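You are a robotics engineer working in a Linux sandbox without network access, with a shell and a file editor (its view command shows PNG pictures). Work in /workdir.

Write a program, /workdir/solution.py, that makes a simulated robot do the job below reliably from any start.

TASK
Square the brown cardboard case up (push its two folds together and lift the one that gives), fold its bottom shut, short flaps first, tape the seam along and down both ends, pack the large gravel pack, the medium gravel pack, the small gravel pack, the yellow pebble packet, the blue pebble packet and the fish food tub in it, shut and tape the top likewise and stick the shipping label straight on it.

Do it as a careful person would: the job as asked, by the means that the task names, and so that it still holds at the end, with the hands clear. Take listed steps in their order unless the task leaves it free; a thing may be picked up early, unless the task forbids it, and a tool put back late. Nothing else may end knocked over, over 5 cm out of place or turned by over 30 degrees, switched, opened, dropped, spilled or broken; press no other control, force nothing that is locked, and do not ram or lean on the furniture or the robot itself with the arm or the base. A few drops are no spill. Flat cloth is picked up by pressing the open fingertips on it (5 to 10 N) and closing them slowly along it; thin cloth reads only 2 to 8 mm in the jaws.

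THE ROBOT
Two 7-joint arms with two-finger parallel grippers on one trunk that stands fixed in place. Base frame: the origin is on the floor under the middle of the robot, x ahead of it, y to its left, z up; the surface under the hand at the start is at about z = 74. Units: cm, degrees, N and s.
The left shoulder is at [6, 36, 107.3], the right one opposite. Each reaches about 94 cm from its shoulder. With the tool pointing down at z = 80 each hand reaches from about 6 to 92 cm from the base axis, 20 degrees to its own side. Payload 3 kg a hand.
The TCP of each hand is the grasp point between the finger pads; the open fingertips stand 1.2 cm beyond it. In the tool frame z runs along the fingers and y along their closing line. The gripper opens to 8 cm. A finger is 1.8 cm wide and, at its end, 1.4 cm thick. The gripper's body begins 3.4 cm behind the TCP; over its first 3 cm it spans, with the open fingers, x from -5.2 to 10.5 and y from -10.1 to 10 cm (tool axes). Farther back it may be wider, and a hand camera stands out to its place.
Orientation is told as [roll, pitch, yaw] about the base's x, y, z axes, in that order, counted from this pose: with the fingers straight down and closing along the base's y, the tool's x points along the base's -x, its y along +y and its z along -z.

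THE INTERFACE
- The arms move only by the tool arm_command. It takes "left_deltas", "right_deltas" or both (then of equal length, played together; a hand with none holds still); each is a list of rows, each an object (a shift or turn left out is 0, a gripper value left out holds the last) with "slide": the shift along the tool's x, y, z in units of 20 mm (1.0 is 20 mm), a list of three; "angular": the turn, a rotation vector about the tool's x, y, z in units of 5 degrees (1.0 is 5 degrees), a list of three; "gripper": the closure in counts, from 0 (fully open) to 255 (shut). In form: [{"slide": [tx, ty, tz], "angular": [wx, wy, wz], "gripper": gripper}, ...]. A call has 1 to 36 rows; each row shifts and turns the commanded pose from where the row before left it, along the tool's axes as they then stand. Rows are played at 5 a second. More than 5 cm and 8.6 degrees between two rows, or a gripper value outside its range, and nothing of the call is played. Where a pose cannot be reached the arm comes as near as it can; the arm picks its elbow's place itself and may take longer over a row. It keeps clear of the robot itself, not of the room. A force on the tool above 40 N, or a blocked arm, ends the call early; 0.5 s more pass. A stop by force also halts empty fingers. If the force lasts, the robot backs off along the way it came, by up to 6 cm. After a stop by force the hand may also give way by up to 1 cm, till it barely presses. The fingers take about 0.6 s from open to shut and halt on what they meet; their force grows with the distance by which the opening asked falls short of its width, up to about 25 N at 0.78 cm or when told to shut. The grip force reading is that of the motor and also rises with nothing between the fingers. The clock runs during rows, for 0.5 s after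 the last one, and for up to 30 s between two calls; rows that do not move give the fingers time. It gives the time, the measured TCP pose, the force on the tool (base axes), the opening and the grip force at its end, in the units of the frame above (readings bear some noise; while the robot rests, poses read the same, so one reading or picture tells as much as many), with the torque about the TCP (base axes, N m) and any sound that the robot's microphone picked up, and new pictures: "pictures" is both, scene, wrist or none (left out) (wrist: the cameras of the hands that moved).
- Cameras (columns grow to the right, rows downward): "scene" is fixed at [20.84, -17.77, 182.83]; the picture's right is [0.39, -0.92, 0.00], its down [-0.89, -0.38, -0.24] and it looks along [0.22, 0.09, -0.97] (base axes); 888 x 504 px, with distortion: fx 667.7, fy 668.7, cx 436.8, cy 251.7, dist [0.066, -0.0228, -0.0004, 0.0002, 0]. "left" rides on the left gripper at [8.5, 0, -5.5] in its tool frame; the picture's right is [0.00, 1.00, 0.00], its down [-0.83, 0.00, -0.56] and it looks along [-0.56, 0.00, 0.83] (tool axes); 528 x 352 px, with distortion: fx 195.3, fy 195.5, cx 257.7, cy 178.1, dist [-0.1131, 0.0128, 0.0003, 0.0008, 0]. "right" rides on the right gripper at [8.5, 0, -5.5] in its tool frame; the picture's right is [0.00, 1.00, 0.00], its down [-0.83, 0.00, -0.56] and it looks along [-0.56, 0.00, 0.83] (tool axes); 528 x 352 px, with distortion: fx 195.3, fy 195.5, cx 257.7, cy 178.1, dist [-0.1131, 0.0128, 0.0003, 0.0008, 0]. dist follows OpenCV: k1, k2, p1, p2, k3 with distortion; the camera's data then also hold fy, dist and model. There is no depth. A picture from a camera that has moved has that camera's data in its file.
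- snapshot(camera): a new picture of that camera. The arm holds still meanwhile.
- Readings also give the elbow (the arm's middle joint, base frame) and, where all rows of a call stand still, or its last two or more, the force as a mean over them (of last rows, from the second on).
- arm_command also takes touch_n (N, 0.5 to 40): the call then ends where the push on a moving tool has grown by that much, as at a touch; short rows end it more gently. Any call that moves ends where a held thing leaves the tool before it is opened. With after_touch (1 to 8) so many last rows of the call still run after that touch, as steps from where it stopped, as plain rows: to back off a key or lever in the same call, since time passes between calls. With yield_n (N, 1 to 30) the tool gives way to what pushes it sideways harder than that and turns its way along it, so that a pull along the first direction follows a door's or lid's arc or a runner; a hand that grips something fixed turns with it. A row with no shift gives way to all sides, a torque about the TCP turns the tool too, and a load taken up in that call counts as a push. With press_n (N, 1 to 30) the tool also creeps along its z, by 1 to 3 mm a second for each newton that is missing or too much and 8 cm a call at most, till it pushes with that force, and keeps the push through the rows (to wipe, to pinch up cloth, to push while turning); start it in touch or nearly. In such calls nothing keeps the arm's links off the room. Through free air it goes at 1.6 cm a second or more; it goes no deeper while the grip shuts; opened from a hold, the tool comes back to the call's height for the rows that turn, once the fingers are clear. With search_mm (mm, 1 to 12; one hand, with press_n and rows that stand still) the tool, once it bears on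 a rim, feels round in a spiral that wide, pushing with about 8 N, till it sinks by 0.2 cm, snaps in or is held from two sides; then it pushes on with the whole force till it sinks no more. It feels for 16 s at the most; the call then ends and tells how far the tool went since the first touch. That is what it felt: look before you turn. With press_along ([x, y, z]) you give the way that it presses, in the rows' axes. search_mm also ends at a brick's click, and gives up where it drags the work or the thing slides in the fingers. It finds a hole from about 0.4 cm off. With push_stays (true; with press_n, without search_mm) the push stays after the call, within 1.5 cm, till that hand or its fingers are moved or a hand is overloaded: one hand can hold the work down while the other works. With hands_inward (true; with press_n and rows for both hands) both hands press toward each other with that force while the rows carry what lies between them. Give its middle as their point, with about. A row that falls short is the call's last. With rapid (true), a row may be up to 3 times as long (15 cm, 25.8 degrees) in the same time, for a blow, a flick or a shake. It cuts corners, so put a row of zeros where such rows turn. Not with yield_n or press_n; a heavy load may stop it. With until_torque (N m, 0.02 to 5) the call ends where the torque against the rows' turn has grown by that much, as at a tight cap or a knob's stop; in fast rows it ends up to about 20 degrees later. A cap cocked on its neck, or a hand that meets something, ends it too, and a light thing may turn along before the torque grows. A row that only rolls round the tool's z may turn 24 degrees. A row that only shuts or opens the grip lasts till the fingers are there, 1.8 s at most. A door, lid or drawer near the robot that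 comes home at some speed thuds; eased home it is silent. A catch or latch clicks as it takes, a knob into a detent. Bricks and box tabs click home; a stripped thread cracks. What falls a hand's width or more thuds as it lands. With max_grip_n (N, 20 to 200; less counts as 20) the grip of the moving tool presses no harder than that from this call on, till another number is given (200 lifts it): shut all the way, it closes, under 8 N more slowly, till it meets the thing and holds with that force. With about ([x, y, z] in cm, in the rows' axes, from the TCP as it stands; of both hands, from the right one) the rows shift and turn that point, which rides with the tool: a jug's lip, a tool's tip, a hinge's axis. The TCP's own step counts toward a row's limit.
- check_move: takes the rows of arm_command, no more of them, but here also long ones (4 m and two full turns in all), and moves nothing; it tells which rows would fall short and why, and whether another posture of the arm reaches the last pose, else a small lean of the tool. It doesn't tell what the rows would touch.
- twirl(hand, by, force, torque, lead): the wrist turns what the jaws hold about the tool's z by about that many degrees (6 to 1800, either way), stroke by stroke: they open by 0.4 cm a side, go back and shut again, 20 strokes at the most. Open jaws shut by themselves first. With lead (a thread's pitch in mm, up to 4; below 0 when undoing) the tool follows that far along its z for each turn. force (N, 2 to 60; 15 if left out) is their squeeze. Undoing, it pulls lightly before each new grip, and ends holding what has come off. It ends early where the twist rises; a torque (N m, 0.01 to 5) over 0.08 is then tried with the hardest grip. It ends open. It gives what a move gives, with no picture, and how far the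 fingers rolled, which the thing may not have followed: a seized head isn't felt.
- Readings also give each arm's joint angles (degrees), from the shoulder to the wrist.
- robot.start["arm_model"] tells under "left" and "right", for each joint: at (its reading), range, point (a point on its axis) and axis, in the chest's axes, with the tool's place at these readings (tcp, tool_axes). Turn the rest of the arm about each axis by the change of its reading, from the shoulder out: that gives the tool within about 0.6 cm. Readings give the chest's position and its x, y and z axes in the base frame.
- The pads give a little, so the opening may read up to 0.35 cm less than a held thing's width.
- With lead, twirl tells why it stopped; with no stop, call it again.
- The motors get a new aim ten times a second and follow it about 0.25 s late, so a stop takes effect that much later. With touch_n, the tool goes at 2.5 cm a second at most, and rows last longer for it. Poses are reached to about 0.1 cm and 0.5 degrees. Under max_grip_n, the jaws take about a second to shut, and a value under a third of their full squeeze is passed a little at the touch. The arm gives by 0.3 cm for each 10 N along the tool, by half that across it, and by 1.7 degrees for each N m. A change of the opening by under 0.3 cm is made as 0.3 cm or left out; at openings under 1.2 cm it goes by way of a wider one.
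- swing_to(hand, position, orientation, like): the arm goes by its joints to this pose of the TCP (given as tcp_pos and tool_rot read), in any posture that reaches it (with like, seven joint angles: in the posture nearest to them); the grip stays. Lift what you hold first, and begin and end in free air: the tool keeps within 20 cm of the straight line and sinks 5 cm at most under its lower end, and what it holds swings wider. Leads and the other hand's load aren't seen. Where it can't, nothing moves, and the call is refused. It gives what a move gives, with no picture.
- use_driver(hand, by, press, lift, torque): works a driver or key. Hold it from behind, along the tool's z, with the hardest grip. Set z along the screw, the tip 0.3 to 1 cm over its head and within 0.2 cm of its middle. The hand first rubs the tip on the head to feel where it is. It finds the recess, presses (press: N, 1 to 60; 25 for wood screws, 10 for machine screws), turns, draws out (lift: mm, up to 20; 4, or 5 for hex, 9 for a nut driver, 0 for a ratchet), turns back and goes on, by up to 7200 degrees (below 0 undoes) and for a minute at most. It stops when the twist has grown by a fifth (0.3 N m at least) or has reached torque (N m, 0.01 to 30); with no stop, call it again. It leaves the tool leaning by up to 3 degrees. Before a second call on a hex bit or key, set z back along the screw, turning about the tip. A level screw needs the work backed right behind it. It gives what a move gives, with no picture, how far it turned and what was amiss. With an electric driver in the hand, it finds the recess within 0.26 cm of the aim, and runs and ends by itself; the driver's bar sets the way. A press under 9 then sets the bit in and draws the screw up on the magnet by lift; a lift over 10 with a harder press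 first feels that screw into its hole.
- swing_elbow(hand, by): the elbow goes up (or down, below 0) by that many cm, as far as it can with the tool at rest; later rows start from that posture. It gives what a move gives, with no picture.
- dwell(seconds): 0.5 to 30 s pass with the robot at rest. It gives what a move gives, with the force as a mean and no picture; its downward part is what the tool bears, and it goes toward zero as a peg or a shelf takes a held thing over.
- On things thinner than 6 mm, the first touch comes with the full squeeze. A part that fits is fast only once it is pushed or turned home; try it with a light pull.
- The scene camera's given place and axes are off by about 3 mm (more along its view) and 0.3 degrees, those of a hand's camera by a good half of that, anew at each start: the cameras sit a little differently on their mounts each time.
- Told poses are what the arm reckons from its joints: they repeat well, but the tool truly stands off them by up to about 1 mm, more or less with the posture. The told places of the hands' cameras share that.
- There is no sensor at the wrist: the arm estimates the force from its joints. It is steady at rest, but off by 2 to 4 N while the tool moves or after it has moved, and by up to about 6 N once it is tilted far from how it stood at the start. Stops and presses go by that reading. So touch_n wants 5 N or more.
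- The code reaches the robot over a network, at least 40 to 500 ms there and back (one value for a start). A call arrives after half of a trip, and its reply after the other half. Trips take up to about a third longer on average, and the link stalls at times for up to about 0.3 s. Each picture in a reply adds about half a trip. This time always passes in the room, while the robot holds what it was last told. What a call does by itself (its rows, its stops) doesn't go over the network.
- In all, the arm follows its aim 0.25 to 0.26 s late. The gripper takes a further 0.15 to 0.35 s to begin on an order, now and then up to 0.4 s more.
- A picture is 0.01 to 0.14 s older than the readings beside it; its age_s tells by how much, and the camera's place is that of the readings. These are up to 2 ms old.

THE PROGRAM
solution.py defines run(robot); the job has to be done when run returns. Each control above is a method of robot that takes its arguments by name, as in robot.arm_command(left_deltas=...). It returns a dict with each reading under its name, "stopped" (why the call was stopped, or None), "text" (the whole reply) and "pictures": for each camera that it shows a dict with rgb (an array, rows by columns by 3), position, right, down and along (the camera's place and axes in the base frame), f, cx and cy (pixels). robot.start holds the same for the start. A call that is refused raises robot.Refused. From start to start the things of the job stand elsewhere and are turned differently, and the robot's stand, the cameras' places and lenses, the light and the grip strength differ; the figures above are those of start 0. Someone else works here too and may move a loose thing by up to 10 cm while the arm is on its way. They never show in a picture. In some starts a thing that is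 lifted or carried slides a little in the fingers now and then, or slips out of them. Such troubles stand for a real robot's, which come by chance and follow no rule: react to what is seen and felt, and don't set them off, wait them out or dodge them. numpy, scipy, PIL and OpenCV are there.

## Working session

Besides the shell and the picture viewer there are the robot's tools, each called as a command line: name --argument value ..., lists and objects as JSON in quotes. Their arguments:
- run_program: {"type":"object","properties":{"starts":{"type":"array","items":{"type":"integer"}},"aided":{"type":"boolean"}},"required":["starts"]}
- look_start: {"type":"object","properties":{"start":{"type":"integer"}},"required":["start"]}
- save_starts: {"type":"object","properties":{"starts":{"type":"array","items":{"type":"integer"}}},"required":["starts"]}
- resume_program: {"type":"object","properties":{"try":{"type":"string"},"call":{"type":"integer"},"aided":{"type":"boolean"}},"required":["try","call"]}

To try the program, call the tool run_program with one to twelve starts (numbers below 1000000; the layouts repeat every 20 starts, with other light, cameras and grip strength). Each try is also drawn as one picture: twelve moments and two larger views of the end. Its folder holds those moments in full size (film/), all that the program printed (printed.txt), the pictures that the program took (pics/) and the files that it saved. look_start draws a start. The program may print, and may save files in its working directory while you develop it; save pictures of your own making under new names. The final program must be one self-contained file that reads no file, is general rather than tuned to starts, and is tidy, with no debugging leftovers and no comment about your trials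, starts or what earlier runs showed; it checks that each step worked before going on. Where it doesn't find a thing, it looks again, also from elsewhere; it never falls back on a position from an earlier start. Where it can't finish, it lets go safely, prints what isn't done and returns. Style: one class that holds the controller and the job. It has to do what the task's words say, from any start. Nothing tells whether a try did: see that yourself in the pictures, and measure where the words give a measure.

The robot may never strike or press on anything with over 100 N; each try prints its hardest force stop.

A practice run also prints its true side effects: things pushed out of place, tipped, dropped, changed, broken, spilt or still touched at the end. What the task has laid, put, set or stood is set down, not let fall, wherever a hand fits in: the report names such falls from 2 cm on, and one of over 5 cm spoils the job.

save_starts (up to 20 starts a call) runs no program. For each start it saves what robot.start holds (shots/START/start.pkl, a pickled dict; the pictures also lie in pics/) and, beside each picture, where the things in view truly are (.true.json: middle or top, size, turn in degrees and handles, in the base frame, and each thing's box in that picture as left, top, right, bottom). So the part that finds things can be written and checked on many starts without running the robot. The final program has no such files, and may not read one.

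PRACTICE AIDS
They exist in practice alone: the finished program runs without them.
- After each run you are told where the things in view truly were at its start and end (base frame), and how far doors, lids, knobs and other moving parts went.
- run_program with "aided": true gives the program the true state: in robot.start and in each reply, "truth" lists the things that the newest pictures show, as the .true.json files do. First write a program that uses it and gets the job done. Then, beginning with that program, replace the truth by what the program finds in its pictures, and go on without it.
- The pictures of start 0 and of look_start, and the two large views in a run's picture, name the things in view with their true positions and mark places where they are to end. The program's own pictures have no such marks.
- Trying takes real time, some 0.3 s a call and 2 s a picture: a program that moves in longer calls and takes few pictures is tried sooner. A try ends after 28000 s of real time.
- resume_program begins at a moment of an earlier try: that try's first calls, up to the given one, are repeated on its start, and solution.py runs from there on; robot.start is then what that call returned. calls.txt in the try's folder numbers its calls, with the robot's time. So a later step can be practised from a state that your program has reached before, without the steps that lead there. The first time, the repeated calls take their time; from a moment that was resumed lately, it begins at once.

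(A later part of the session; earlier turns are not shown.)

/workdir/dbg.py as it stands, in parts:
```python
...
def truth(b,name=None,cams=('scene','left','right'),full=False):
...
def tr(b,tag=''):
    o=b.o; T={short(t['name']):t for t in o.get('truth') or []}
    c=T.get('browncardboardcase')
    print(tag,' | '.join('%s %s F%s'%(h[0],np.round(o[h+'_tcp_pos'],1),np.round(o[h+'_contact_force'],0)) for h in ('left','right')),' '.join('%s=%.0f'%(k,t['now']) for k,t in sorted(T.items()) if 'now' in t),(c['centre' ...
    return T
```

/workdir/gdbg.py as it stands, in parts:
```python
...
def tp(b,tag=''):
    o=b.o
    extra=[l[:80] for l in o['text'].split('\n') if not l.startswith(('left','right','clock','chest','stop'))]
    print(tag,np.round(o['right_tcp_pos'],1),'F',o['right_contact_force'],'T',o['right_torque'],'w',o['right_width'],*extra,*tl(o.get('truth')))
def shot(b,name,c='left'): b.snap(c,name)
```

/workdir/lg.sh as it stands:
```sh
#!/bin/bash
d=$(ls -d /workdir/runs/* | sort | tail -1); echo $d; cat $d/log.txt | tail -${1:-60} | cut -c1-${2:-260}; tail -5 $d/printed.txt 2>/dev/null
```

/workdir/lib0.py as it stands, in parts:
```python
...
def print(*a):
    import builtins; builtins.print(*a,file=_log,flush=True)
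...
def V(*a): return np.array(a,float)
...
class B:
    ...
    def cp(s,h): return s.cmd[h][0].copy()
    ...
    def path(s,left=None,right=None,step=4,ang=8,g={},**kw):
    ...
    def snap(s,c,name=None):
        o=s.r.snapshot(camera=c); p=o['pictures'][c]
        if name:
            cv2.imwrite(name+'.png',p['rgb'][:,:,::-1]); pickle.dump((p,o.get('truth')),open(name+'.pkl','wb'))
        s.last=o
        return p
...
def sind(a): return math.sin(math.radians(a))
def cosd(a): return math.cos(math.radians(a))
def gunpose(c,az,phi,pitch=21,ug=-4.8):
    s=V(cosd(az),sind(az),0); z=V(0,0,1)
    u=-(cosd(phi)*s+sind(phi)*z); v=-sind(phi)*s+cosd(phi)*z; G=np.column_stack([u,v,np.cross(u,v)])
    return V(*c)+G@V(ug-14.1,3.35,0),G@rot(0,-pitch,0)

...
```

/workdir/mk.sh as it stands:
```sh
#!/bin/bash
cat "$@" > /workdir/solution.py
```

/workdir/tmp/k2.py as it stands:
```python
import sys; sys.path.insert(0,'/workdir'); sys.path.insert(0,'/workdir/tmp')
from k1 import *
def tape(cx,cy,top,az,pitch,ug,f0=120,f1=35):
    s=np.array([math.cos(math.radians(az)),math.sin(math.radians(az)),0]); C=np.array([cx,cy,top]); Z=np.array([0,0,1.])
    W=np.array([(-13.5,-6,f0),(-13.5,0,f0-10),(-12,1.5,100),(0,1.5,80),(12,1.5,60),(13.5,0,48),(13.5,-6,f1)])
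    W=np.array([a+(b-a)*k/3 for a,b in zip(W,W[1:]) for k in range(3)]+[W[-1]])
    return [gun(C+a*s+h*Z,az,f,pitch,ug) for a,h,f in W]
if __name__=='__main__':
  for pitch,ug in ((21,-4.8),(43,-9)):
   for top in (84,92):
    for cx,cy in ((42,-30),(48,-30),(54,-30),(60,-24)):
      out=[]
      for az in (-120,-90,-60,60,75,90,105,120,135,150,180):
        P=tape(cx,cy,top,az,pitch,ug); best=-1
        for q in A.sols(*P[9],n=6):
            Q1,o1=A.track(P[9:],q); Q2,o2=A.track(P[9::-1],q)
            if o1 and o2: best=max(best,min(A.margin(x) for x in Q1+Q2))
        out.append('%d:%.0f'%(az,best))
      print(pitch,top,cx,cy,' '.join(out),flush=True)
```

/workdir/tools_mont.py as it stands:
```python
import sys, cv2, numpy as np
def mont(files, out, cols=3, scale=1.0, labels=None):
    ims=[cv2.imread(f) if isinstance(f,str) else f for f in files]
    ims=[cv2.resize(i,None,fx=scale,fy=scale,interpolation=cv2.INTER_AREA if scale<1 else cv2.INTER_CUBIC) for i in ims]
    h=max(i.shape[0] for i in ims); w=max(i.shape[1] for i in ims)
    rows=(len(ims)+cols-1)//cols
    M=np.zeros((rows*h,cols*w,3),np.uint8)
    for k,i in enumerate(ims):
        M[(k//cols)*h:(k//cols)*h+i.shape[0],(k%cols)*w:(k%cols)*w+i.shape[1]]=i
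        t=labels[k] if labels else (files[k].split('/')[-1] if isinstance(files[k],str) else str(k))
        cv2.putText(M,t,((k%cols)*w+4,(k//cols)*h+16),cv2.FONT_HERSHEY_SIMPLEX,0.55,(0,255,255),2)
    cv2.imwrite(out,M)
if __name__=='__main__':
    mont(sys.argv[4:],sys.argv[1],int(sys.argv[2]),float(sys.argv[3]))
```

```bash
cd /workdir; cat lib0.py dbg.py gdbg.py steps.py gun.py e13.py
```

```text
import numpy as np, cv2, math, pickle, os
from scipy.spatial.transform import Rotation as Rot
R0=np.diag([-1.,1,-1])
def rot(r=0,p=0,y=0): return Rot.from_euler('xyz',[r,p,y],degrees=True).as_matrix()@R0
def rpy(R): return Rot.from_matrix(R@R0.T).as_euler('xyz',degrees=True)
def unit(v): v=np.array(v,float); return v/np.linalg.norm(v)
def frame(z,x):
    z=unit(z); x=np.array(x,float); x=unit(x-z*(x@z)); return np.column_stack([x,np.cross(z,x),z])
def camframe(target,campos,down):
    a=unit(np.array(target,float)-campos); d=np.array(down,float); d=unit(d-a*(d@a)); r=np.cross(d,a)
    C=np.column_stack([r,d,a]); Ct=np.column_stack([[0,1,0],unit([-.827,0,-.563]),unit([-.563,0,.827])])
    R=C@Ct.T
    return np.array(campos,float)-R@np.array([8.5,0,-5.5]),R
_log=open('log.txt','w')
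def print(*a):
    import builtins; builtins.print(*a,file=_log,flush=True)
np.set_printoptions(precision=2,suppress=True,linewidth=200)
def V(*a): return np.array(a,float)
class Abort(Exception): pass
class B:
    strict=True
    def __init__(s,robot):
        s.r=robot; s.o=robot.start; s.n=0; s.cmd={}; s.sync()
    def sync(s,*hs):
        for h in hs or ('left','right'): s.cmd[h]=(s.pos(h),s.R(h))
    def cp(s,h): return s.cmd[h][0].copy()
    def cR(s,h): return s.cmd[h][1].copy()
    def pos(s,h): return np.array(s.o[h+'_tcp_pos'],float)
    def R(s,h): return rot(*s.o[h+'_tool_rot'])
    def rows(s,h,way,n,g=None):
        p,R=s.cmd[h]; out=[]
        for (p1,R1),k in zip(way,n):
            p1=p if p1 is None else np.array(p1,float); R1=R if R1 is None else R1
            w=Rot.from_matrix(R.T@R1).as_rotvec()/k; d=(p1-p)/k
            for i in range(k):
                row={'slide':[float(x) for x in R.T@d/2],'angular':[float(x) for x in np.degrees(w)/5]}
                if g is not None: row['gripper']=int(g)
                out.append(row); R=R@Rot.from_rotvec(w).as_matrix()
            p=p1
        s.cmd[h]=(p,R)
        return out
    def count(s,h,way,step,ang):
        p,R=s.cmd[h]; n=[]
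        for p1,R1 in way:
            p1=p if p1 is None else np.array(p1,float); R1=R if R1 is None else R1
            n.append(max(1,math.ceil(np.linalg.norm(p1-p)/step),math.ceil(np.degrees(Rot.from_matrix(R.T@R1).magnitude())/ang))); p,R=p1,R1
        return n
    def path(s,left=None,right=None,step=4,ang=8,g={},**kw):
        W={h:w for h,w in (('left',left),('right',right)) if w is not None}
        ns=[s.count(h,w,step,ang) for h,w in W.items()]
        n=[max(x) for x in zip(*ns)]
        rows={h:s.rows(h,w,n,g.get(h)) for h,w in W.items()}
        N=sum(n)
        for i in range(0,N,36):
            k=dict(kw)
            if i+36<N: k.pop('pictures',None)
            s.o=s.r.arm_command(**{h+'_deltas':r[i:i+36] for h,r in rows.items()},**k)
            if s.o['stopped']:
                print('  stopped:',s.o['stopped'][:110])
                if s.strict and 'touch_n' not in kw: raise Abort()
                s.sync(*(() if 'limit' in s.o['stopped'] else W)); break
        else:
            for h,w in W.items():
                if 'press_n' in kw or 'yield_n' in kw: s.sync(h)
                elif np.linalg.norm(s.pos(h)-s.cp(h))>1.5 or Rot.from_matrix(s.R(h).T@s.cR(h)).magnitude()>0.1:
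                    print('  short',h,s.pos(h),s.cp(h),rpy(s.R(h)),rpy(s.cR(h)),[l for l in s.o['text'].split('\n') if ':' not in l[:26] or 'note' in l[:10]]); s.sync(h)
                    if s.strict: raise Abort()
        return s.o
    def go(s,h,p=None,R=None,g=None,**kw): return s.path(**{h:[(p,R)]},g={h:g},**kw)
    def grip(s,h,g,n=3,**kw):
        s.o=s.r.arm_command(**{h+'_deltas':[{'gripper':int(g)}]*n},**kw); return s.o
    def swing(s,h,p,R,like=None):
        k={} if like is None else {'like':[float(x) for x in like]}
        s.o=s.r.swing_to(hand=h,position=[float(x) for x in p],orientation=[float(x) for x in rpy(R)],**k); s.sync(h); return s.o
    def snap(s,c,name=None):
        o=s.r.snapshot(camera=c); p=o['pictures'][c]
        if name:
            cv2.imwrite(name+'.png',p['rgb'][:,:,::-1]); pickle.dump((p,o.get('truth')),open(name+'.pkl','wb'))
        s.last=o
        return p
    def st(s,tag=''):
        o=s.o
        print(tag,'t=%.1f'%o['clock'],' | '.join('%s p%s r%s F%s w%.2f'%(h[0],o[h+'_tcp_pos'],o[h+'_tool_rot'],o[h+'_contact_force'],o[h+'_width']) for h in ('left','right')))

def Rx(a): return Rot.from_euler('x',a,degrees=True).as_matrix()
def Ry(a): return Rot.from_euler('y',a,degrees=True).as_matrix()
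def Rz(a): return Rot.from_euler('z',a,degrees=True).as_matrix()
def sind(a): return math.sin(math.radians(a))
def cosd(a): return math.cos(math.radians(a))
def gunpose(c,az,phi,pitch=21,ug=-4.8):
    s=V(cosd(az),sind(az),0); z=V(0,0,1)
    u=-(cosd(phi)*s+sind(phi)*z); v=-sind(phi)*s+cosd(phi)*z; G=np.column_stack([u,v,np.cross(u,v)])
    return V(*c)+G@V(ug-14.1,3.35,0),G@rot(0,-pitch,0)

def run(robot):
    b=B(robot)
    try: main(b)
    except Abort:
        print('ABORT',[l[:300] for l in b.o['text'].split('\n') if ':' not in l[:26] or 'stopped' in l[:10]]); b.st(); print(b.o['left_joint angles'],b.o['right_joint angles'],b.o['left_elbow'],b.o['right_elbow']); truth(b,'abort')
def short(n): return n.replace('brown cardboard case ','').replace(' flap','').replace('bottom','B').replace('top','T').replace(' wall','W').replace('front','f').replace('back','b').replace('left','l').replace('right','r').replace(' ','')
def truth(b,name=None,cams=('scene','left','right'),full=False):
    T={}; ims=[]
    for c in cams:
        o=b.r.snapshot(camera=c); p=o['pictures'][c]
        for t in o.get('truth') or []: T[short(t['name'])]=t
        ims.append(cv2.resize(p['rgb'],(620,352),interpolation=cv2.INTER_AREA) if c=='scene' else p['rgb'])
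        if name: pickle.dump(p,open(name+'_'+c+'.pkl','wb'))
    if name: cv2.imwrite(name+'.png',np.hstack(ims)[:,:,::-1])
    print('  ',name,' '.join('%s=%.0f'%(k,t['now']) for k,t in sorted(T.items()) if 'now' in t), *[(k,t.get('top') or t.get('centre'),t.get('yaw'),t.get('tilt')) for k,t in T.items() if k in('inside','bluetapegun','browncardboardcase') or 'tape' in k and k!='bluetapegun'])
    if full:
        for k,t in sorted(T.items()):
            if 'now' in t: print('     ',k,t['centre'],t['axis'],t['pivot'])
    return T
def tr(b,tag=''):
    o=b.o; T={short(t['name']):t for t in o.get('truth') or []}
    c=T.get('browncardboardcase')
    print(tag,' | '.join('%s %s F%s'%(h[0],np.round(o[h+'_tcp_pos'],1),np.round(o[h+'_contact_force'],0)) for h in ('left','right')),' '.join('%s=%.0f'%(k,t['now']) for k,t in sorted(T.items()) if 'now' in t),(c['centre'],c['yaw'],c['tilt']) if c else '')
    return T
def tl(T):
    return ['%s %s'%(t['name'],[v for k,v in t.items() if k in('centre','size','top')] if 'gun' not in t['name'] else t['centre']) for t in T or [] if 'tape' in t['name'] or 'strip' in t['name']]
def tp(b,tag=''):
    o=b.o
    extra=[l[:80] for l in o['text'].split('\n') if not l.startswith(('left','right','clock','chest','stop'))]
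    print(tag,np.round(o['right_tcp_pos'],1),'F',o['right_contact_force'],'T',o['right_torque'],'w',o['right_width'],*extra,*tl(o.get('truth')))
def shot(b,name,c='left'): b.snap(c,name)
def ramp(t,a,b): return min(1,max(0,(t-a)/(b-a)))
SIDE=(('left',1),('right',-1))
def both(b,P,**k): return b.path(left=[p['left'] for p in P],right=[p['right'] for p in P],**k)
def square(b,X,yl,yr,tmax=133):
    r0=8
    def hold(tip,rho): R=Rx(rho)@rot(); return tip-R@V(0,-4,1.2),R
    p,R=hold(V(X,yr-1.2,74.32),r0)
    b.path(left=[(V(X,yl+1.9,95),rot(0,0,-90))],right=[(p+V(0,0,15),R)])
    b.path(left=[(V(X,yl+1.9,75.35),None)],right=[(p,None)],step=1.5)
    b.snap('scene')
    b.go('right',p+V(0,5,0),touch_n=8,step=0.3); tr(b)
    b.path(left=[(b.cp('left')+V(0,-0.6,0),None)],right=[(b.cp('right')+V(0,0.4,0),None)],step=0.3); tr(b)
    yL=b.cp('left')[1]-0.9; yR=(b.cp('right')+b.cR('right')@V(0,-4,1.2))[1]; pre=yR-(yL-40); print('pre',pre)
    def y0(t): return yL-min(14,16*(1-cosd(t)))
    def lh(t):
        ll=62*ramp(t,30,92); h=8*ramp(t,34,88); R=Rx(-ll)@rot(0,0,-90)
        c=V(X,y0(t)-max(0,h-0.45)*cosd(t)/sind(t)+0.6*ramp(t,34,44),74.15+h)
        return c-R@V(-0.9,0,1.2)+V(0,0,1.8*sind(ll)*(1-ramp(t,40,60))),R
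    def rh(t,dz=0,dy=0):
        rho=r0+7*ramp(t,15,40); dep=0.55+(8*sind(rho)-0.25-0.55)*ramp(t,10,40)
        y=y0(t)-24-16*cosd(t)+pre*(1-ramp(t,20,40))-0.15*ramp(t,60,80)+dy
        y+=dep*math.tan(math.radians(rho)) if t<90-rho else dep*cosd(t)/sind(t)
        return hold(V(X,y,74.3+16*sind(t)-dep+dz),rho)
    for ts in ([4,6,8,10],[12,14,17,20],[25],[30],[35,40],[45,50],[55,60],[65,70],[75,80],[85,90],[95,100],[107]):
        b.path(left=[lh(t) for t in ts],right=[rh(t) for t in ts],step=0.7); tr(b,ts[-1])
    p=b.cp('left')
    b.path(left=[(p+V(0,2,1),None),(p+V(0,5,9),None),(V(X-5,yl+15,102),rot(0,0,-90))],step=2); tr(b,'off')
    b.path(right=[rh(t) for t in (111,115,120,125,129,tmax)],step=0.7); tr(b,tmax)
    b.o=b.r.dwell(seconds=14)
    b.path(right=[rh(t,.4) for t in (125,120,115,110,105,100,95,90,85)],step=0.7); tr(b,'back')
    b.path(right=[(b.cp('right')+V(0,-1,1.5),None),(b.cp('right')+V(0,-3,7),None)],step=1); tr(b)
def roll(b,c,c1,off,psi0=-45,turn=90,zm=90.8):
    """c, c1: box middle before and after; off: grip offset (x,z) before"""
    sg=55
    def hands(c,psi,gap):
        out={}; o=Ry(psi-psi0)@V(off[0],0,off[1])
        for h,s in SIDE:
            R=Ry(psi)@Rx(-s*sg)@rot(); out[h]=(c+o+V(0,s*(12.3+gap),0)-R@V(0,-1.3*s,1.2),R)
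        return out
    both(b,[hands(c+V(0,0,12),psi0,5),hands(c+V(0,0,2),psi0,2.5),hands(c,psi0,1.)],g={'left':255,'right':255}); tr(b,'at')
    b.snap('scene')
    both(b,[hands(c,psi0,-1.5)],touch_n=6,step=0.2); tr(b,'touch')
    H=hands(c,psi0,0); gap=(b.cp('left')[1]-b.cp('right')[1]-(H['left'][0][1]-H['right'][0][1]))/2; print('gap',gap)
    gap-=0.6
    both(b,[hands(c,psi0,gap)],step=0.2); tr(b,'squeeze')
    m=V(c1[0],c1[1],zm)
    both(b,[hands(c+V(0,0,2),psi0,gap),hands(m,psi0,gap)],step=1.5); tr(b,'lift')
    for k in range(3): both(b,[hands(m,psi0+turn*(j+5*k)/15,gap) for j in range(1,6)]); tr(b,'turn')
    both(b,[hands(c1+V(0,0,0.7),psi0+turn,gap)],step=1.5); tr(b,'low')
    both(b,[hands(c1-V(0,0,0.2),psi0+turn,gap)],step=0.3); tr(b,'down')
    both(b,[hands(c1,psi0+turn,0.7)],step=0.3); tr(b,'free')
    both(b,[hands(c1+V(0,0,2),psi0+turn,2),hands(c1+V(0,0,14),psi0+turn,6)],step=3); tr(b,'away')
def shortflaps(b,c,top,bmax=145):
    def hands(be,r,extra=0):
        out={}
        for h,s in SIDE:
            R=Rx(-s*15)@rot(); tip=V(c[0],c[1]+s*(12-r*sind(be)+0.15*cosd(be)+extra),top-0.45+r*cosd(be)+0.15*sind(be))
            k=ramp(be,80,100)
            out[h]=(tip-R@V(0,-s*(5.4-1.4*k),1.2),R)
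        return out
    both(b,[hands(0,14,3),hands(0,5.5,2.5)],g={'left':0,'right':0}); tr(b,'at'); b.snap('scene')
    for bs in ((0,10,20,30),(40,50,60),(70,80,90),(100,110),(120,130),(138,),(bmax,)):
        both(b,[hands(x,5.5-2*ramp(x,20,90)) for x in bs],step=0.7); tr(b,bs[-1])
    b.o=b.r.dwell(seconds=20); tr(b,'held')
    both(b,[hands(x,3.5) for x in (130,110,90,70)],step=0.7); tr(b,'back')
    b.path(left=[(b.cp('left')+V(0,3,12),None)],right=[(b.cp('right')+V(0,-3,12),None)],step=2); tr(b,'up')
def longflaps(b,c,top,dwell=20):
    def hands(be,r,extra=0):
        out={}
        for h,s in (('left',-1),('right',1)):
            lam=10+25*ramp(be,0,60)
            R=Ry(s*lam)@rot(0,0,0 if s<0 else 180); tip=V(c[0]+s*(8.15-r*sind(be)+0.15*cosd(be)+extra),c[1]-2.5*s,top-0.15+r*cosd(be)+0.15*sind(be))
            out[h]=(tip-R@V(-0.9+1.8*ramp(be,50,60),0,1.2),R)
        return out
    both(b,[hands(0,16,3),hands(0,6,2)],g={'left':0,'right':0}); tr(b,'at'); b.snap('scene')
    for bs in ((0,10,20),(30,40),(50,60),(70,80),(85,90),(93,)):
        both(b,[hands(x,6-1.5*ramp(x,20,90)) for x in bs],step=0.7); tr(b,bs[-1])
    truth(b,'g1')
    print(b.o['left_elbow'],b.o['right_elbow'])
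    b.o=b.r.dwell(seconds=dwell)
    both(b,[hands(x,4.5) for x in (75,60,45,30)],step=0.7); tr(b,'back')
    b.path(left=[(b.cp('left')+V(-3,0,8),None)],right=[(b.cp('right')+V(2,0,8),None)],step=2); tr(b,'up')
NAT={'left':[0,0,0,125,0,55,0],'right':[0,0,0,125,0,55,0]}
def holdseam(b,c,top,y=8,lean=20,dz=0.):
    R=Rx(-lean)@rot(0,0,-90); p=V(c[0],c[1]+y,top+0.1+dz)-R@V(0.9,0,1.2)
    return p,R
def turn_to(b,h,p1,R1,long=False,n=30):
    p0,R0_=b.cp(h),b.cR(h); w=Rot.from_matrix(R1@R0_.T).as_rotvec(); a=np.linalg.norm(w)
    if long: w=w/a*(a-2*np.pi)
    b.path(**{h:[(p0+(p1-p0)*t,Rot.from_rotvec(w*t).as_matrix()@R0_) for t in np.linspace(0,1,n+1)[1:]]})
def main(b):
    b.snap('scene')
    for i in range(3): b.go('right',b.cp('right')+V(0,0,1.5),step=.5); tp(b,'lift'); shot(b,'l%d'%i,'left')
    for i in range(2): b.go('right',b.cp('right')+V(0,-3,1.5),step=.5); tp(b,'lift'); shot(b,'l%d'%(i+3),'left')
    b.go('right',b.cp('right')+V(0,-22,3),step=2); tp(b,'away'); shot(b,'l5','left')
    shot(b,'s0','scene')
    print(b.last['truth'])
```

```bash
cd /workdir; ls runs/037*/ runs/038*/; cat runs/037*/log.txt | cut -c1-200; cat runs/038*/log.txt | cut -c1-200; cat show.py crop.py
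```

```text
runs/037_start0/:
calls.txt
film
film.png
log.txt
pics
printed.txt
solution.py
t0.pkl
t0.png
t1.pkl
t1.png
t2.pkl
t2.png
t3.pkl
t3.png
t3l.pkl
t3l.png
u.png
u_left.pkl
u_right.pkl
u_scene.pkl

runs/038_start0/:
calls.txt
film
film.png
l0.pkl
l0.png
l1.pkl
l1.png
l2.pkl
l2.png
l3.pkl
l3.png
l4.pkl
l4.png
l5.pkl
l5.png
log.txt
pics
printed.txt
s0.pkl
s0.png
solution.py
near [ 50.1 -56.9 102.8] F [3.1, -1.2, -2.5] T [0.05, 0.3, 0.16] w 2.2 stops so far: 1, the hardest at 54 N blue tape gun [50.2, -56.4, 97.4]
  stopped: stopped in row 15 (right hand): the force on the tool changed by as much as was asked; the commanded pose now 
touch [ 50.2 -54.6 102.8] F [4.7, -3.2, -2.0] T [-0.34, 0.46, 0.21] w 2.2 stops so far: 1, the hardest at 54 N blue tape gun [50.2, -54.1, 97.4]
d 0.3336162334719859
press [ 50.1 -54.5 102.7] F [4.6, -5.8, -1.5] T [-0.6, 0.36, 0.18] w 2.2 stops so far: 1, the hardest at 54 N blue tape gun [50.1, -54.0, 97.3]
up [ 50.1 -54.5 104.2] F [3.4, -5.1, -4.0] T [-0.5, 0.12, -0.02] w 2.2 stops so far: 1, the hardest at 54 N blue tape gun [50.1, -54.0, 98.8]
up [ 50.2 -54.4 105.6] F [3.0, -5.1, -3.7] T [-0.8, 0.26, -0.26] w 2.2 stops so far: 1, the hardest at 54 N blue tape gun [50.2, -54.0, 100.3]
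up [ 50.2 -54.4 107.1] F [2.8, -4.4, -3.7] T [-0.49, 0.17, -0.06] w 2.2 stops so far: 1, the hardest at 54 N blue tape gun [50.2, -54.0, 101.8]
edge [ 50.2 -53.5 108.9] F [2.5, -5.6, -2.7] T [-0.41, 0.36, 0.22] w 2.2 heard: rip stops so far: 1, the hardest at 54 N blue tape gun [50.2, -53.3, 103.5]
edge [ 50.2 -52.  110.1] F [3.0, -3.2, -3.8] T [-0.11, 0.11, 0.11] w 2.2 stops so far: 1, the hardest at 54 N blue tape gun [50.2, -52.1, 104.7]
edge [ 50.2 -50.5 111. ] F [2.9, -5.4, -3.1] T [-0.38, 0.12, 0.08] w 2.2 stops so far: 1, the hardest at 54 N blue tape gun [50.2, -51.1, 105.6]
edge [ 50.2 -49.2 111.5] F [2.6, -5.7, -2.3] T [-0.6, 0.0, -0.04] w 2.2 stops so far: 1, the hardest at 54 N blue tape gun [50.2, -50.1, 106.2]
top [ 50.2 -45.9 112.2] F [4.2, -7.6, 2.9] T [-0.57, 0.0, 0.08] w 2.39 stops so far: 1, the hardest at 54 N blue tape gun [50.2, -47.7, 107.0]
top [ 50.2 -42.7 112.5] F [3.4, -8.4, 0.9] T [-0.96, 0.13, 0.12] w 2.62 stops so far: 1, the hardest at 54 N blue tape gun [50.2, -45.3, 107.6]
top [ 50.2 -39.4 112.6] F [2.8, -7.8, -2.7] T [-0.87, 0.37, 0.21] w 2.85 stops so far: 1, the hardest at 54 N blue tape gun [50.1, -42.8, 108.1]
top [ 50.2 -35.9 112.9] F [2.9, -2.9, 2.5] T [0.21, 0.09, 0.12] w 2.28 heard: rip, snap, rip stops so far: 1, the hardest at 54 N blue tape gun [50.0, -37.8, 107.7]
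top [ 50.2 -32.5 113. ] F [4.1, -2.9, 2.6] T [0.09, 0.04, 0.18] w 2.2 stops so far: 1, the hardest at 54 N blue tape gun [50.0, -35.0, 108.1]
top [ 50.2 -29.2 113. ] F [3.5, -2.9, 5.1] T [0.08, 0.03, 0.12] w 2.2 heard: rip stops so far: 1, the hardest at 54 N blue tape gun [50.0, -32.1, 108.3]
   u bB=90 bW=89 fB=90 lB=90 lT=-0 lW=91 rB=90 rW=91 ('browncardboardcase', [41.9, -29.3, 87.0], -91.0, 90) ('inside', [50.0, -29.5, 91.5], -91.0, None) ('bluetapegun', [50.0, -32.1, 108.3], -99.0, 88
lift [ 50.2 -29.2 114.4] F [3.6, -0.7, -3.2] T [0.28, 0.12, -0.03] w 2.2 blue tape gun [50.0, -32.0, 109.7]
lift [ 50.2 -29.2 115.9] F [2.5, -1.3, -4.1] T [0.04, 0.03, 0.13] w 2.2 blue tape gun [50.1, -32.0, 111.2]
lift [ 50.2 -29.2 117.4] F [3.4, -1.0, -3.4] T [0.0, 0.28, -0.01] w 2.2 blue tape gun [50.0, -32.1, 112.6]
lift [ 50.2 -32.2 118.8] F [3.7, -0.3, -4.2] T [0.09, 0.23, -0.02] w 2.2 blue tape gun [50.0, -35.1, 114.1]
lift [ 50.1 -35.3 120.3] F [2.7, 0.3, -4.5] T [0.2, 0.08, -0.21] w 2.2 heard: snap blue tape gun [50.0, -38.1, 115.5]
away [ 50.2 -57.3 123.3] F [3.4, -0.5, -2.2] T [0.26, 0.33, -0.06] w 2.2 blue tape gun [50.1, -60.2, 118.6]
[{'name': 'brown cardboard case', 'centre': [41.9, -29.3, 87.0], 'size': [24.0, 10.0, 0.3], 'yaw': -91.0, 'tilt': 90, 'foot_top_z': [82.1, 92.0]}, {'name': 'large gravel pack', 'centre': [37.7, 2.0, 7
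import sys,glob,os
from tools_mont import *
# usage: show.py pattern[,pattern] cols scale [run]
runs=sorted(glob.glob('runs/*'),key=lambda r:int(os.path.basename(r).split('_')[0]))
run=sys.argv[4] if len(sys.argv)>4 else runs[-1]
f=[]
for p in sys.argv[1].split(','): f+=sorted(glob.glob(run+'/'+p+'.png'))
print(run,len(f))
mont(f,'tmp/a.png',int(sys.argv[2]),float(sys.argv[3]))
import cv2,numpy as np,glob,sys
# crop.py pats x0 y0 x1 y1 scale cols [run]
runs=sorted(glob.glob('/workdir/runs/*')); r=sys.argv[8] if len(sys.argv)>8 else runs[-1]
x0,y0,x1,y1=map(int,sys.argv[2:6]); s=float(sys.argv[6]); n=int(sys.argv[7]); ims=[]
for p in sys.argv[1].split(','):
    for f in sorted(glob.glob(r+'/'+p+'.png')):
        im=cv2.resize(cv2.imread(f)[y0:y1,x0:x1],None,fx=s,fy=s,interpolation=cv2.INTER_CUBIC if s>1 else cv2.INTER_AREA); cv2.putText(im,f.split('/')[-1][:-4],(3,14),0,.5,(0,255,255),1); ims.append(im)
while len(ims)%n: ims.append(ims[0]*0)
cv2.imwrite('/workdir/tmp/a.png',np.vstack([np.hstack(ims[i:i+n]) for i in range(0,len(ims),n)]))
```

```bash
cd /workdir; python3 show.py 'l0.png l2.png l3.png l4.png' 2 1.3 2>&1 | tail -2
```

```text
    h=max(i.shape[0] for i in ims); w=max(i.shape[1] for i in ims)
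ValueError: max() iterable argument is empty
```

```bash
cd /workdir; python3 show.py 'l0,l2,l3,l4' 2 1.2 2>&1 | tail -2
```

```text
runs/038_start0 4
```

View /workdir/tmp/a.png

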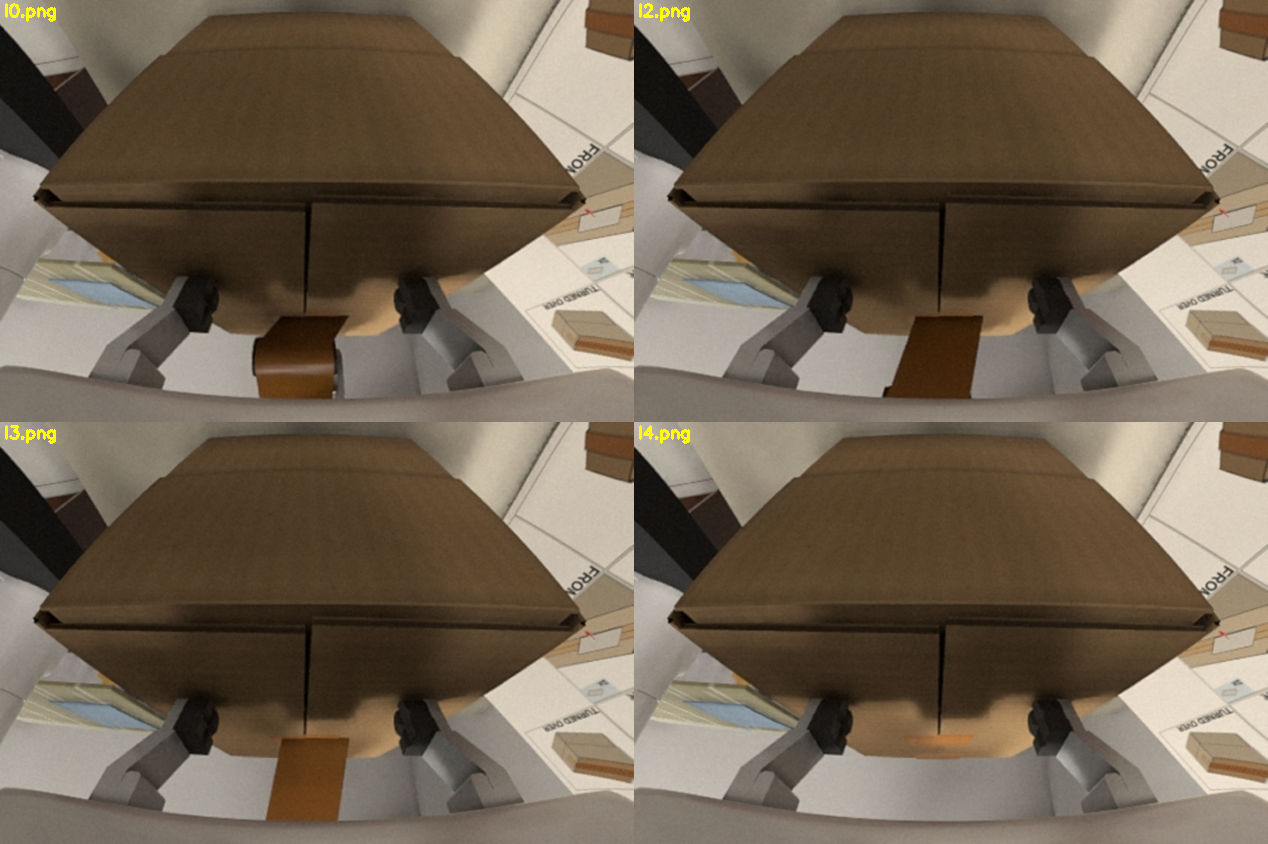

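```bash
cd /workdir; cat > e14.py <<'E'
def main(b):
    X,Y,top=50.15,-30.1,92.15
    def G(y,z,phi): return gunpose(V(X,y,z+0.25),90,phi)
    def mv(tag,*w,**k): b.path(right=[G(*x) for x in w],**k); tp(b,tag)
    b.snap('scene')
    ye=Y-12.3
    mv('near',(ye-3,86.5,115),step=2)
    mv('wall',(ye-1.17+0.25,86.5,115),step=.3)
    for z in (88,90,91.8): mv('up',(ye-1.17+0.25,z,115),step=.5)
    for a,r in ((20,1.0),(40,1.1),(60,1.2),(80,1.25),(90,1.25)):
        mv('edge%d'%a,(ye-r*cosd(a),top-0.1+r*sind(a)+0.1*sind(a),115-a/6),step=.3)
    for i,y in enumerate((1.5,3,5,7,9,11)):
        mv('top',(ye+y,top+1.15,100-y*2),step=.5)
    shot(b,'a0','scene'); shot(b,'a1','left')
    p=b.cp('left')
    b.path(left=[(p+V(0,0,1),None)],step=.3); tr(b,'Lup')
    b.path(left=[(p+V(0,0,4),None)],step=.5); tr(b,'Lup')
    b.path(left=[(p+V(0,30,8),None)],step=3); tr(b,'Laway')
    truth(b,'b0')
    for y in (13,15,17,19,21,23,24.6):
        mv('top',(ye+y,top+1.15,100-y*2-max(0,y-11)*1.5),step=.5); print(b.o['right_joint angles'])
    shot(b,'c0','scene'); shot(b,'c1','left')
    ye=Y+12.3
    for a,r in ((20,1.1),(45,1.1),(70,1.1),(90,1.1)):
        mv('edge%d'%a,(ye+r*sind(a),top+r*cosd(a),30-a/18),step=.3)
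    for z in (90,88,86.5): mv('down',(ye+1.1,z,25),step=.5); print(b.o['right_joint angles'])
    truth(b,'d0')
    for phi in (35,42,48,55): mv('cut%d'%phi,(ye+1.1,86.5,phi),step=.5,ang=3)
    mv('off',(ye+6,88,55),step=1)
    mv('off',(ye+6,100,70),step=2)
    truth(b,'d1')
E
./mk.sh lib0.py dbg.py gdbg.py steps.py gun.py e14.py
```

```text
(no output)
```

resume_program --try "036" --call 113 --aided true

```text
refused: try: one of 027_start0, 028_start0, 029_start0, 030_start0, 031_start0, 032_start0, 033_start0, 034_start0, 035_start0, 036_start0, 037_start0, 038_start0
```

resume_program --try "036_start0" --call 113 --aided true

```text
start 0: the program ran to its end; ended at 283 s after 34 calls; force stops 0; side effects: tape gun is still touched; picture: runs/039_start0/film.png
truly, at the start (base frame, cm): large gravel pack middle [37.7, 2.0, 76.3], turned -92.0 degrees; brown cardboard case inside top [44.5, -20.0, 82.3], turned -90.0 degrees; medium gravel pack middle [46.0, 2.0, 76.0], turned -89.0 degrees; small gravel pack middle [54.3, 2.0, 75.8], turned -86.0 degrees; yellow pebble packet middle [37.7, 12.7, 75.7], turned -88.0 degrees; blue pebble packet middle [46.0, 12.7, 75.7], turned -93.0 degrees; fish food tub middle [54.3, 12.7, 76.3], turned -90.0 degrees; shipping label middle [66.5, -55.0, 81.5], turned -90.0 degrees; brown cardboard case back wall middle [49.0, -36.0, 75.0], turned to 178.0 degrees (shut 90.0, open 0.0); brown cardboard case back bottom flap middle [40.0, -36.0, 75.0], turned to 0.0 degrees (shut 90.0, open 0.0); brown cardboard case back top flap middle [58.0, -36.0, 75.0], turned to 0.0 degrees (shut 90.0, open 0.0); order tray middle [46.0, 6.5, 74.6], turned -90.0 degrees; brown cardboard case front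 bottom flap middle [40.0, -20.0, 74.1], turned to 0.0 degrees (shut 90.0, open 0.0); brown cardboard case front top flap middle [58.0, -20.0, 74.1], turned to 0.0 degrees (shut 90.0, open 0.0); brown cardboard case left bottom flap middle [40.3, -16.0, 74.8], turned to 0.0 degrees (shut 90.0, open 0.0); brown cardboard case left wall middle [49.0, -16.0, 74.8], turned to 2.0 degrees (shut 90.0, open 0.0)
truly, at the end (base frame, cm): brown cardboard case middle [42.0, -30.0, 87.0], turned -90.0 degrees; large gravel pack middle [37.7, 2.0, 76.3], turned -92.0 degrees; brown cardboard case inside top [50.2, -30.1, 91.5], turned -90.0 degrees; medium gravel pack middle [46.0, 2.0, 76.0], turned -89.0 degrees; small gravel pack middle [54.3, 2.0, 75.8], turned -86.0 degrees; yellow pebble packet middle [37.7, 12.7, 75.7], turned -88.0 degrees; blue pebble packet middle [46.0, 12.7, 75.7], turned -93.0 degrees; fish food tub middle [54.3, 12.7, 76.3], turned -90.0 degrees; shipping label middle [66.5, -55.0, 81.5], turned -90.0 degrees; blue tape gun middle [50.2, -13.3, 106.5], turned -90.0 degrees; brown cardboard case left bottom flap middle [50.2, -22.0, 91.7], turned to 90.0 degrees (shut 90.0, open 0.0); brown cardboard case left wall middle [50.3, -18.0, 87.0], turned to 89.7 degrees (shut 90.0, open 0.0); order tray middle [46.0, 6.5, 74.6], turned -90.0 degrees; brown cardboard case front bottom flap middle [46.1, -30.1, 92.0], turned to 90.3 degrees (shut 90.0, open 0.0); brown cardboard case back bottom flap middle [54.3, -30.2, 92.0], turned to 90.3 degrees (shut 90.0, open 0.0); brown cardboard case left top flap middle [50.3, -18.0, 78.3], turned to 0.0 degrees (shut 90.0, open 0.0)
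truly, parts that move: brown cardboard case back wall turns from 90 (shut) to 0 (open) degrees: 178 at the start, 90.3 to 178 on the way, 90.3 at the end; brown cardboard case back bottom flap turns from 90 (shut) to 0 (open) degrees: 0 at the start, 0 to 90.3 on the way, 90.3 at the end; brown cardboard case back top flap turns from 90 (shut) to 0 (open) degrees: 0 at the start, 0 to 0 on the way, 0 at the end; brown cardboard case front bottom flap turns from 90 (shut) to 0 (open) degrees: 0 at the start, 0 to 90.3 on the way, 90.3 at the end; brown cardboard case front top flap turns from 90 (shut) to 0 (open) degrees: 0 at the start, 0 to 0 on the way, 0 at the end; brown cardboard case left bottom flap turns from 90 (shut) to 0 (open) degrees: 0 at the start, 0 to 90 on the way, 90 at the end; brown cardboard case left wall turns from 90 (shut) to 0 (open) degrees: 2 at the start, 2 to 89.7 on the way, 89.7 at the end; brown cardboard case right bottom flap turns from 90 (shut) to 0 (open) degrees: 90 at the start, 90 to 90 on the way, 90 at the end
```

```bash
cd /workdir; ./lg.sh 70 220 | sed 's/stops so far: [0-9]*, the hardest at [0-9]* N//; s/blue tape gun//; s/[a-z][BT]=-\?0 //g; s/[lrb]W=\(89\|90\|91\) //g'
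```

```text
/workdir/runs/039_start0
near [ 50.2 -56.4 102.5] F [3.2, -1.0, -2.1] T [-0.18, 0.4, 0.06] w 2.2  [50.2, -55.8, 97.1]
wall [ 50.2 -54.4 102.5] F [4.8, -5.1, -2.7] T [-0.8, 0.34, 0.09] w 2.2  [50.2, -54.0, 97.2]
up [ 50.2 -54.5 103.9] F [4.7, -4.6, -4.1] T [-0.56, 0.27, 0.04] w 2.2  [50.2, -54.0, 98.6]
up [ 50.2 -54.5 105.9] F [3.9, -4.4, -3.3] T [-0.48, 0.3, 0.04] w 2.2  [50.2, -54.0, 100.6]
up [ 50.1 -54.5 107.7] F [4.2, -4.9, -3.8] T [-0.45, 0.13, 0.11] w 2.2  [50.2, -54.0, 102.4]
edge20 [ 50.2 -53.5 109. ] F [3.3, -5.1, -2.4] T [-0.21, 0.2, 0.1] w 2.2 heard: rip  [50.2, -53.3, 103.6]
edge40 [ 50.2 -52.4 109.9] F [2.8, -2.0, -3.1] T [0.02, 0.25, 0.05] w 2.2  [50.3, -52.4, 104.5]
edge60 [ 50.2 -51.2 110.7] F [3.1, -2.3, -3.6] T [0.16, 0.23, 0.21] w 2.2  [50.2, -51.5, 105.4]
edge80 [ 50.2 -49.7 111.4] F [2.4, -2.8, -3.2] T [0.08, -0.02, 0.26] w 2.2  [50.2, -50.3, 106.1]
edge90 [ 50.1 -49.  111.7] F [3.0, -2.4, -3.4] T [0.19, 0.12, 0.29] w 2.2  [50.2, -49.8, 106.4]
top [ 50.2 -46.6 112. ] F [2.8, -2.1, -0.3] T [0.09, 0.2, 0.12] w 2.2  [50.2, -47.7, 106.7]
top [ 50.2 -44.  112.2] F [1.8, -1.6, 1.5] T [0.22, 0.35, 0.25] w 2.2 heard: rip  [50.2, -45.4, 107.0]
top [ 50.2 -40.8 112.5] F [3.2, -2.5, 2.1] T [0.2, 0.17, 0.2] w 2.2 heard: rip  [50.2, -42.5, 107.4]
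top [ 50.2 -37.4 112.7] F [3.0, -2.8, 1.6] T [0.26, 0.16, 0.19] w 2.2 heard: rip  [50.2, -39.5, 107.8]
top [ 50.2 -34.1 112.8] F [2.9, -2.5, 1.8] T [0.14, 0.15, 0.05] w 2.2 heard: rip  [50.2, -36.5, 108.0]
top [ 50.2 -30.8 112.8] F [2.7, -3.3, -0.4] T [0.12, 0.04, 0.22] w 2.2 heard: rip  [50.2, -33.6, 108.2]
Lup l [ 50.1 -22.6  93.9] F[-2. -1.  0.] | r [ 50.2 -30.8 112.8] F[ 3. -3.  0.] bB=90 fB=90 lB=90 rB=90 ([42.0, -30.0, 87.0], -90.0, 90)
Lup l [ 50.1 -22.6  97. ] F[-2. -0.  1.] | r [ 50.2 -30.8 112.8] F[ 3. -4.  1.] bB=90 fB=90 lB=90 rB=90 ([42.0, -30.0, 87.0], -90.0, 90)
Laway l [ 50.1   7.3 101.1] F[-2. -1.  1.] | r [ 50.2 -30.9 112.8] F[ 3. -3.  1.] bB=90 fB=90 lB=90 rB=90 ([42.0, -30.0, 87.0], -90.0, 90)
   b0 bB=90 fB=90 lB=90 rB=90 ('browncardboardcase', [42.0, -30.0, 87.0], -90.0, 90) ('inside', [50.2, -30.1, 91.5], -90.0, None) ('bluetapegun', [50.2, -33.5, 108.2], -90.0, 90)
top [ 50.2 -26.5 112.6] F [3.3, -2.4, -0.5] T [0.41, 0.19, 0.06] w 2.2 heard: rip  [50.2, -29.8, 108.4]
[-42.2, -53.0, 67.1, 148.0, 145.4, 3.8, 65.0]
top [ 50.2 -22.2 112.2] F [3.5, -2.2, -1.5] T [0.21, 0.09, 0.03] w 2.2  [50.3, -25.9, 108.3]
[-44.7, -56.2, 76.2, 143.6, 142.3, -2.3, 70.4]
top [ 50.2 -18.  111.4] F [3.6, -2.9, -3.1] T [0.43, 0.13, -0.01] w 2.2 heard: rip  [50.3, -22.2, 108.0]
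[-47.2, -57.7, 83.5, 138.4, 141.5, -8.6, 70.2]
top [ 50.2 -13.9 110.3] F [3.1, -2.7, -2.1] T [0.37, 0.37, 0.05] w 2.2  [50.3, -18.5, 107.5]
[-50.7, -58.2, 90.9, 131.9, 140.1, -16.0, 69.6]
top [ 50.2 -10.  109.1] F [3.5, -2.0, -2.3] T [0.52, 0.16, -0.08] w 2.2  [50.2, -14.8, 106.9]
[-55.1, -55.1, 100.9, 127.1, 127.9, -25.5, 77.5]
  short right [ 50.18  -8.31 108.48] [ 50.15  -6.08 107.37] [  72.7   37.  -117. ] [  75.41   33.28 -115.38] ['right hand out of reach, approached as far as the arm can: row 5 (row 5: the arm would meet the other arm; sh
ABORT ['right hand out of reach, approached as far as the arm can: row 5 (row 5: the arm would meet the other arm; short by 0.5 cm and 1.0 degrees)', "right joints allow a turn about the tool's z of: [0.0, -290.0]"]
 t=282.6 l p[50.14, 7.32, 101.07] r[-0.1, -20.0, -90.0] F[-2.9, 0.5, 1.1] w7.98 | r p[50.18, -8.31, 108.48] r[72.7, 37.0, -117.0] F[3.6, -2.8, -2.9] w2.20
[-64.5, 34.5, 95.7, 134.6, -26.0, 41.4, -42.3] [-58.6, -50.6, 107.1, 125.0, 120.6, -31.8, 81.3] [20.8, 47.99, 133.8] [-0.8, -9.7, 125.49]
   abort bB=90 fB=90 lB=90 ('browncardboardcase', [42.0, -30.0, 87.0], -90.0, 90) ('inside', [50.2, -30.1, 91.5], -90.0, None) ('bluetapegun', [50.2, -13.3, 106.5], -90.0, 90)
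```

```bash
cd /workdir; python3 show.py 'b0,abort' 1 0.9 2>&1 | tail -2
```

```text
runs/039_start0 2
```

View /workdir/tmp/a.png

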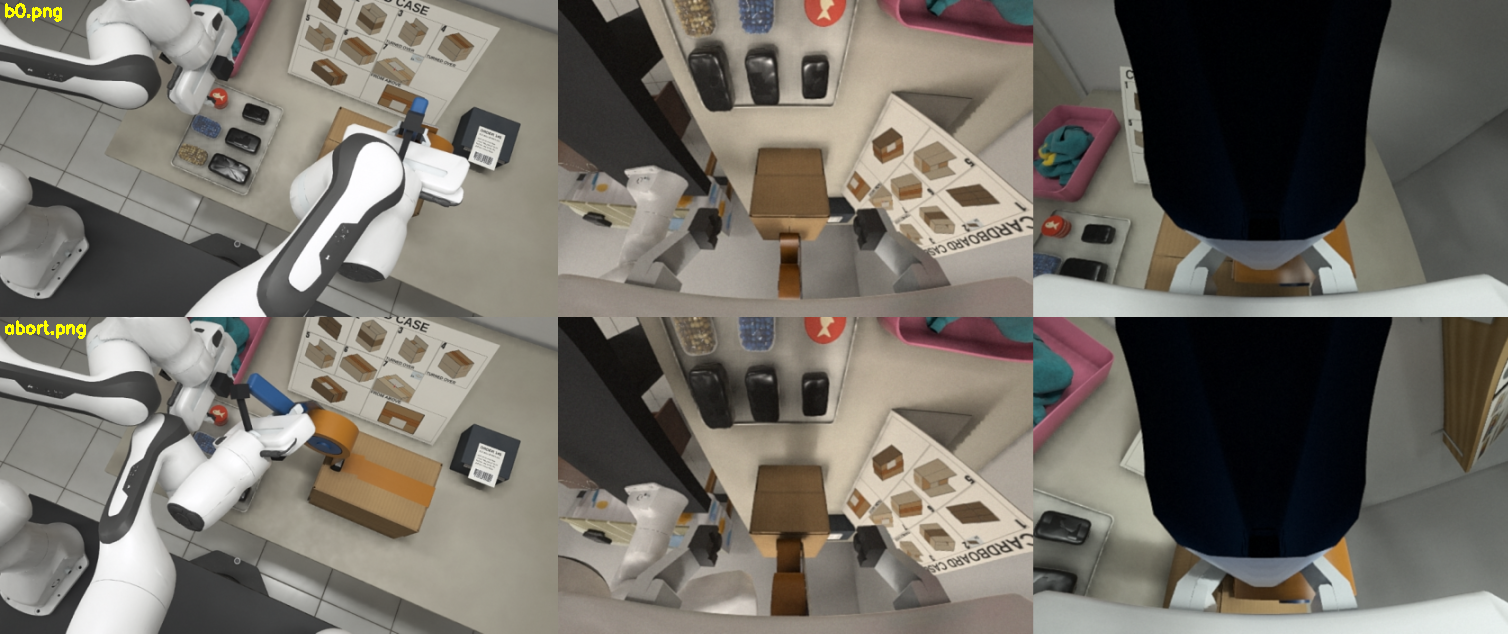

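```bash
cd /workdir; ls runs/039_start0/film; cat kin.py; cat tmp/k3.py; python3 -c "
import cv2;print(cv2.imread('runs/039_start0/film.png').shape)"
```

```text
00_234s.png
01_234s.png
02_234s.png
03_247s.png
04_261s.png
05_262s.png
06_262s.png
07_268s.png
08_283s.png
09_283s.png
10_283s.png
11_283s.png
import numpy as np, pickle, math
from scipy.spatial.transform import Rotation as Rot
_d=pickle.load(open('/workdir/shots/0/start.pkl','rb'))
class Arm:
    def __init__(s,h):
        m=_d['arm_model'][h]; s.at=np.array(m['at']); s.lim=np.array(m['range']); s.P=np.array(m['point'])+[0,0,107.29]
        s.A=np.array(m['axis']); s.A/=np.linalg.norm(s.A,axis=1)[:,None]; s.t=np.array(m['tcp'])+[0,0,107.29]; s.T=np.array(m['tool_axes']).T
        s.Kx=[np.array([[0,-a[2],a[1]],[a[2],0,-a[0]],[-a[1],a[0],0]]) for a in s.A]
    def fk(s,q):
        R=np.eye(3); t=np.zeros(3); P=np.zeros((7,3)); A=np.zeros((7,3)); d=np.radians(q-s.at)
        for i in range(7):
            P[i]=R@s.P[i]+t; A[i]=R@s.A[i]; K=s.Kx[i]
            Ri=np.eye(3)+math.sin(d[i])*K+(1-math.cos(d[i]))*K@K
            t=t+R@(s.P[i]-Ri@s.P[i]); R=R@Ri
        return R@s.t+t,R@s.T,P,A
    def ik(s,p,R,q,it=60,center=0.0):
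        q=np.array(q,float); mid=s.lim.mean(1); half=(s.lim[:,1]-s.lim[:,0])/2
        for k in range(it):
            p0,R0,P,A=s.fk(q); e=np.r_[(p-p0)/30,Rot.from_matrix(R@R0.T).as_rotvec()]
            n=np.linalg.norm(e)
            if n<2e-3 and (k>3 or not center): return q,True
            J=np.vstack([np.cross(A,p0-P).T/30,A.T]); Ji=J.T@np.linalg.inv(J@J.T+1e-3*np.eye(6))
            dq=Ji@(e*min(1,0.4/n))
            if center and k<it-15:
                u=(q-mid)/half; dq+=(np.eye(7)-Ji@J)@(-center*u**7)
            q=np.clip(q+np.degrees(dq),s.lim[:,0],s.lim[:,1])
        return q,n<5e-3
    def margin(s,q): return min((q-s.lim[:,0]).min(),(s.lim[:,1]-q).min())
    def sols(s,p,R,n=30,seed=0):
        r=np.random.default_rng(seed); out=[]
        for _ in range(n):
            q,ok=s.ik(p,R,r.uniform(s.lim[:,0]*.8+s.lim[:,1]*.2,s.lim[:,0]*.2+s.lim[:,1]*.8),center=0.2)
            if ok: out.append(q)
        return out
    def track(s,poses,q,center=0.3):
        Q=[]
        for p,R in poses:
            q1,ok=s.ik(p,R,q,it=40,center=center)
            if not ok or (Q and np.abs(q1-q).max()>35): return Q,False
            q=q1; Q.append(q)
        return Q,True
ARM={h:Arm(h) for h in ('left','right')}
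import sys; sys.path.insert(0,'/workdir'); sys.path.insert(0,'/workdir/tmp')
from k1 import *
from k2 import tape
from scipy.spatial.transform import Slerp
def Rz(a): return Rot.from_euler('z',a,degrees=True).as_matrix()
G=Rz(10); h=np.array([49,-67,76.9])+G@[-4.8,-1.7,0]; R=G@Ry(-21)@R0
q0,ok=A.ik(h+[0,0,25],R,np.array([-30,10,0,120,0,60,-40.]),center=.2); print(q0,ok)
p1,R1=gun(np.array([50,-48,92.]),90,100,21,-4.8)
w=Rot.from_matrix(R1@R.T).as_rotvec(); n=np.linalg.norm(w); print(w/n*100,np.degrees(n))
for ww in (w,w/n*(n-2*np.pi)):
    P=[((h+[0,0,25])*(1-t)+p1*t,Rot.from_rotvec(ww*t).as_matrix()@R) for t in np.linspace(0,1,30)]
    Q,ok=A.track(P,q0); print(ok,len(Q),P[15][1][:,2]*100)
    for q in Q[::5]+Q[-1:]: print('  ',q,A.margin(q))
    if ok:
        for top in (92,84):
            Q2,ok=A.track(tape(50,-30,top,90,21,-4.8),Q[-1]); print(' tape',ok)
            for q in Q2[::3]: print('     ',q,round(A.margin(q)),A.fk(q)[2][3])
print('all')
for q in A.sols(*tape(50,-30,92,90,21,-4.8)[9],n=16): print(q,A.fk(q)[2][3])
(1000, 1280, 3)
```

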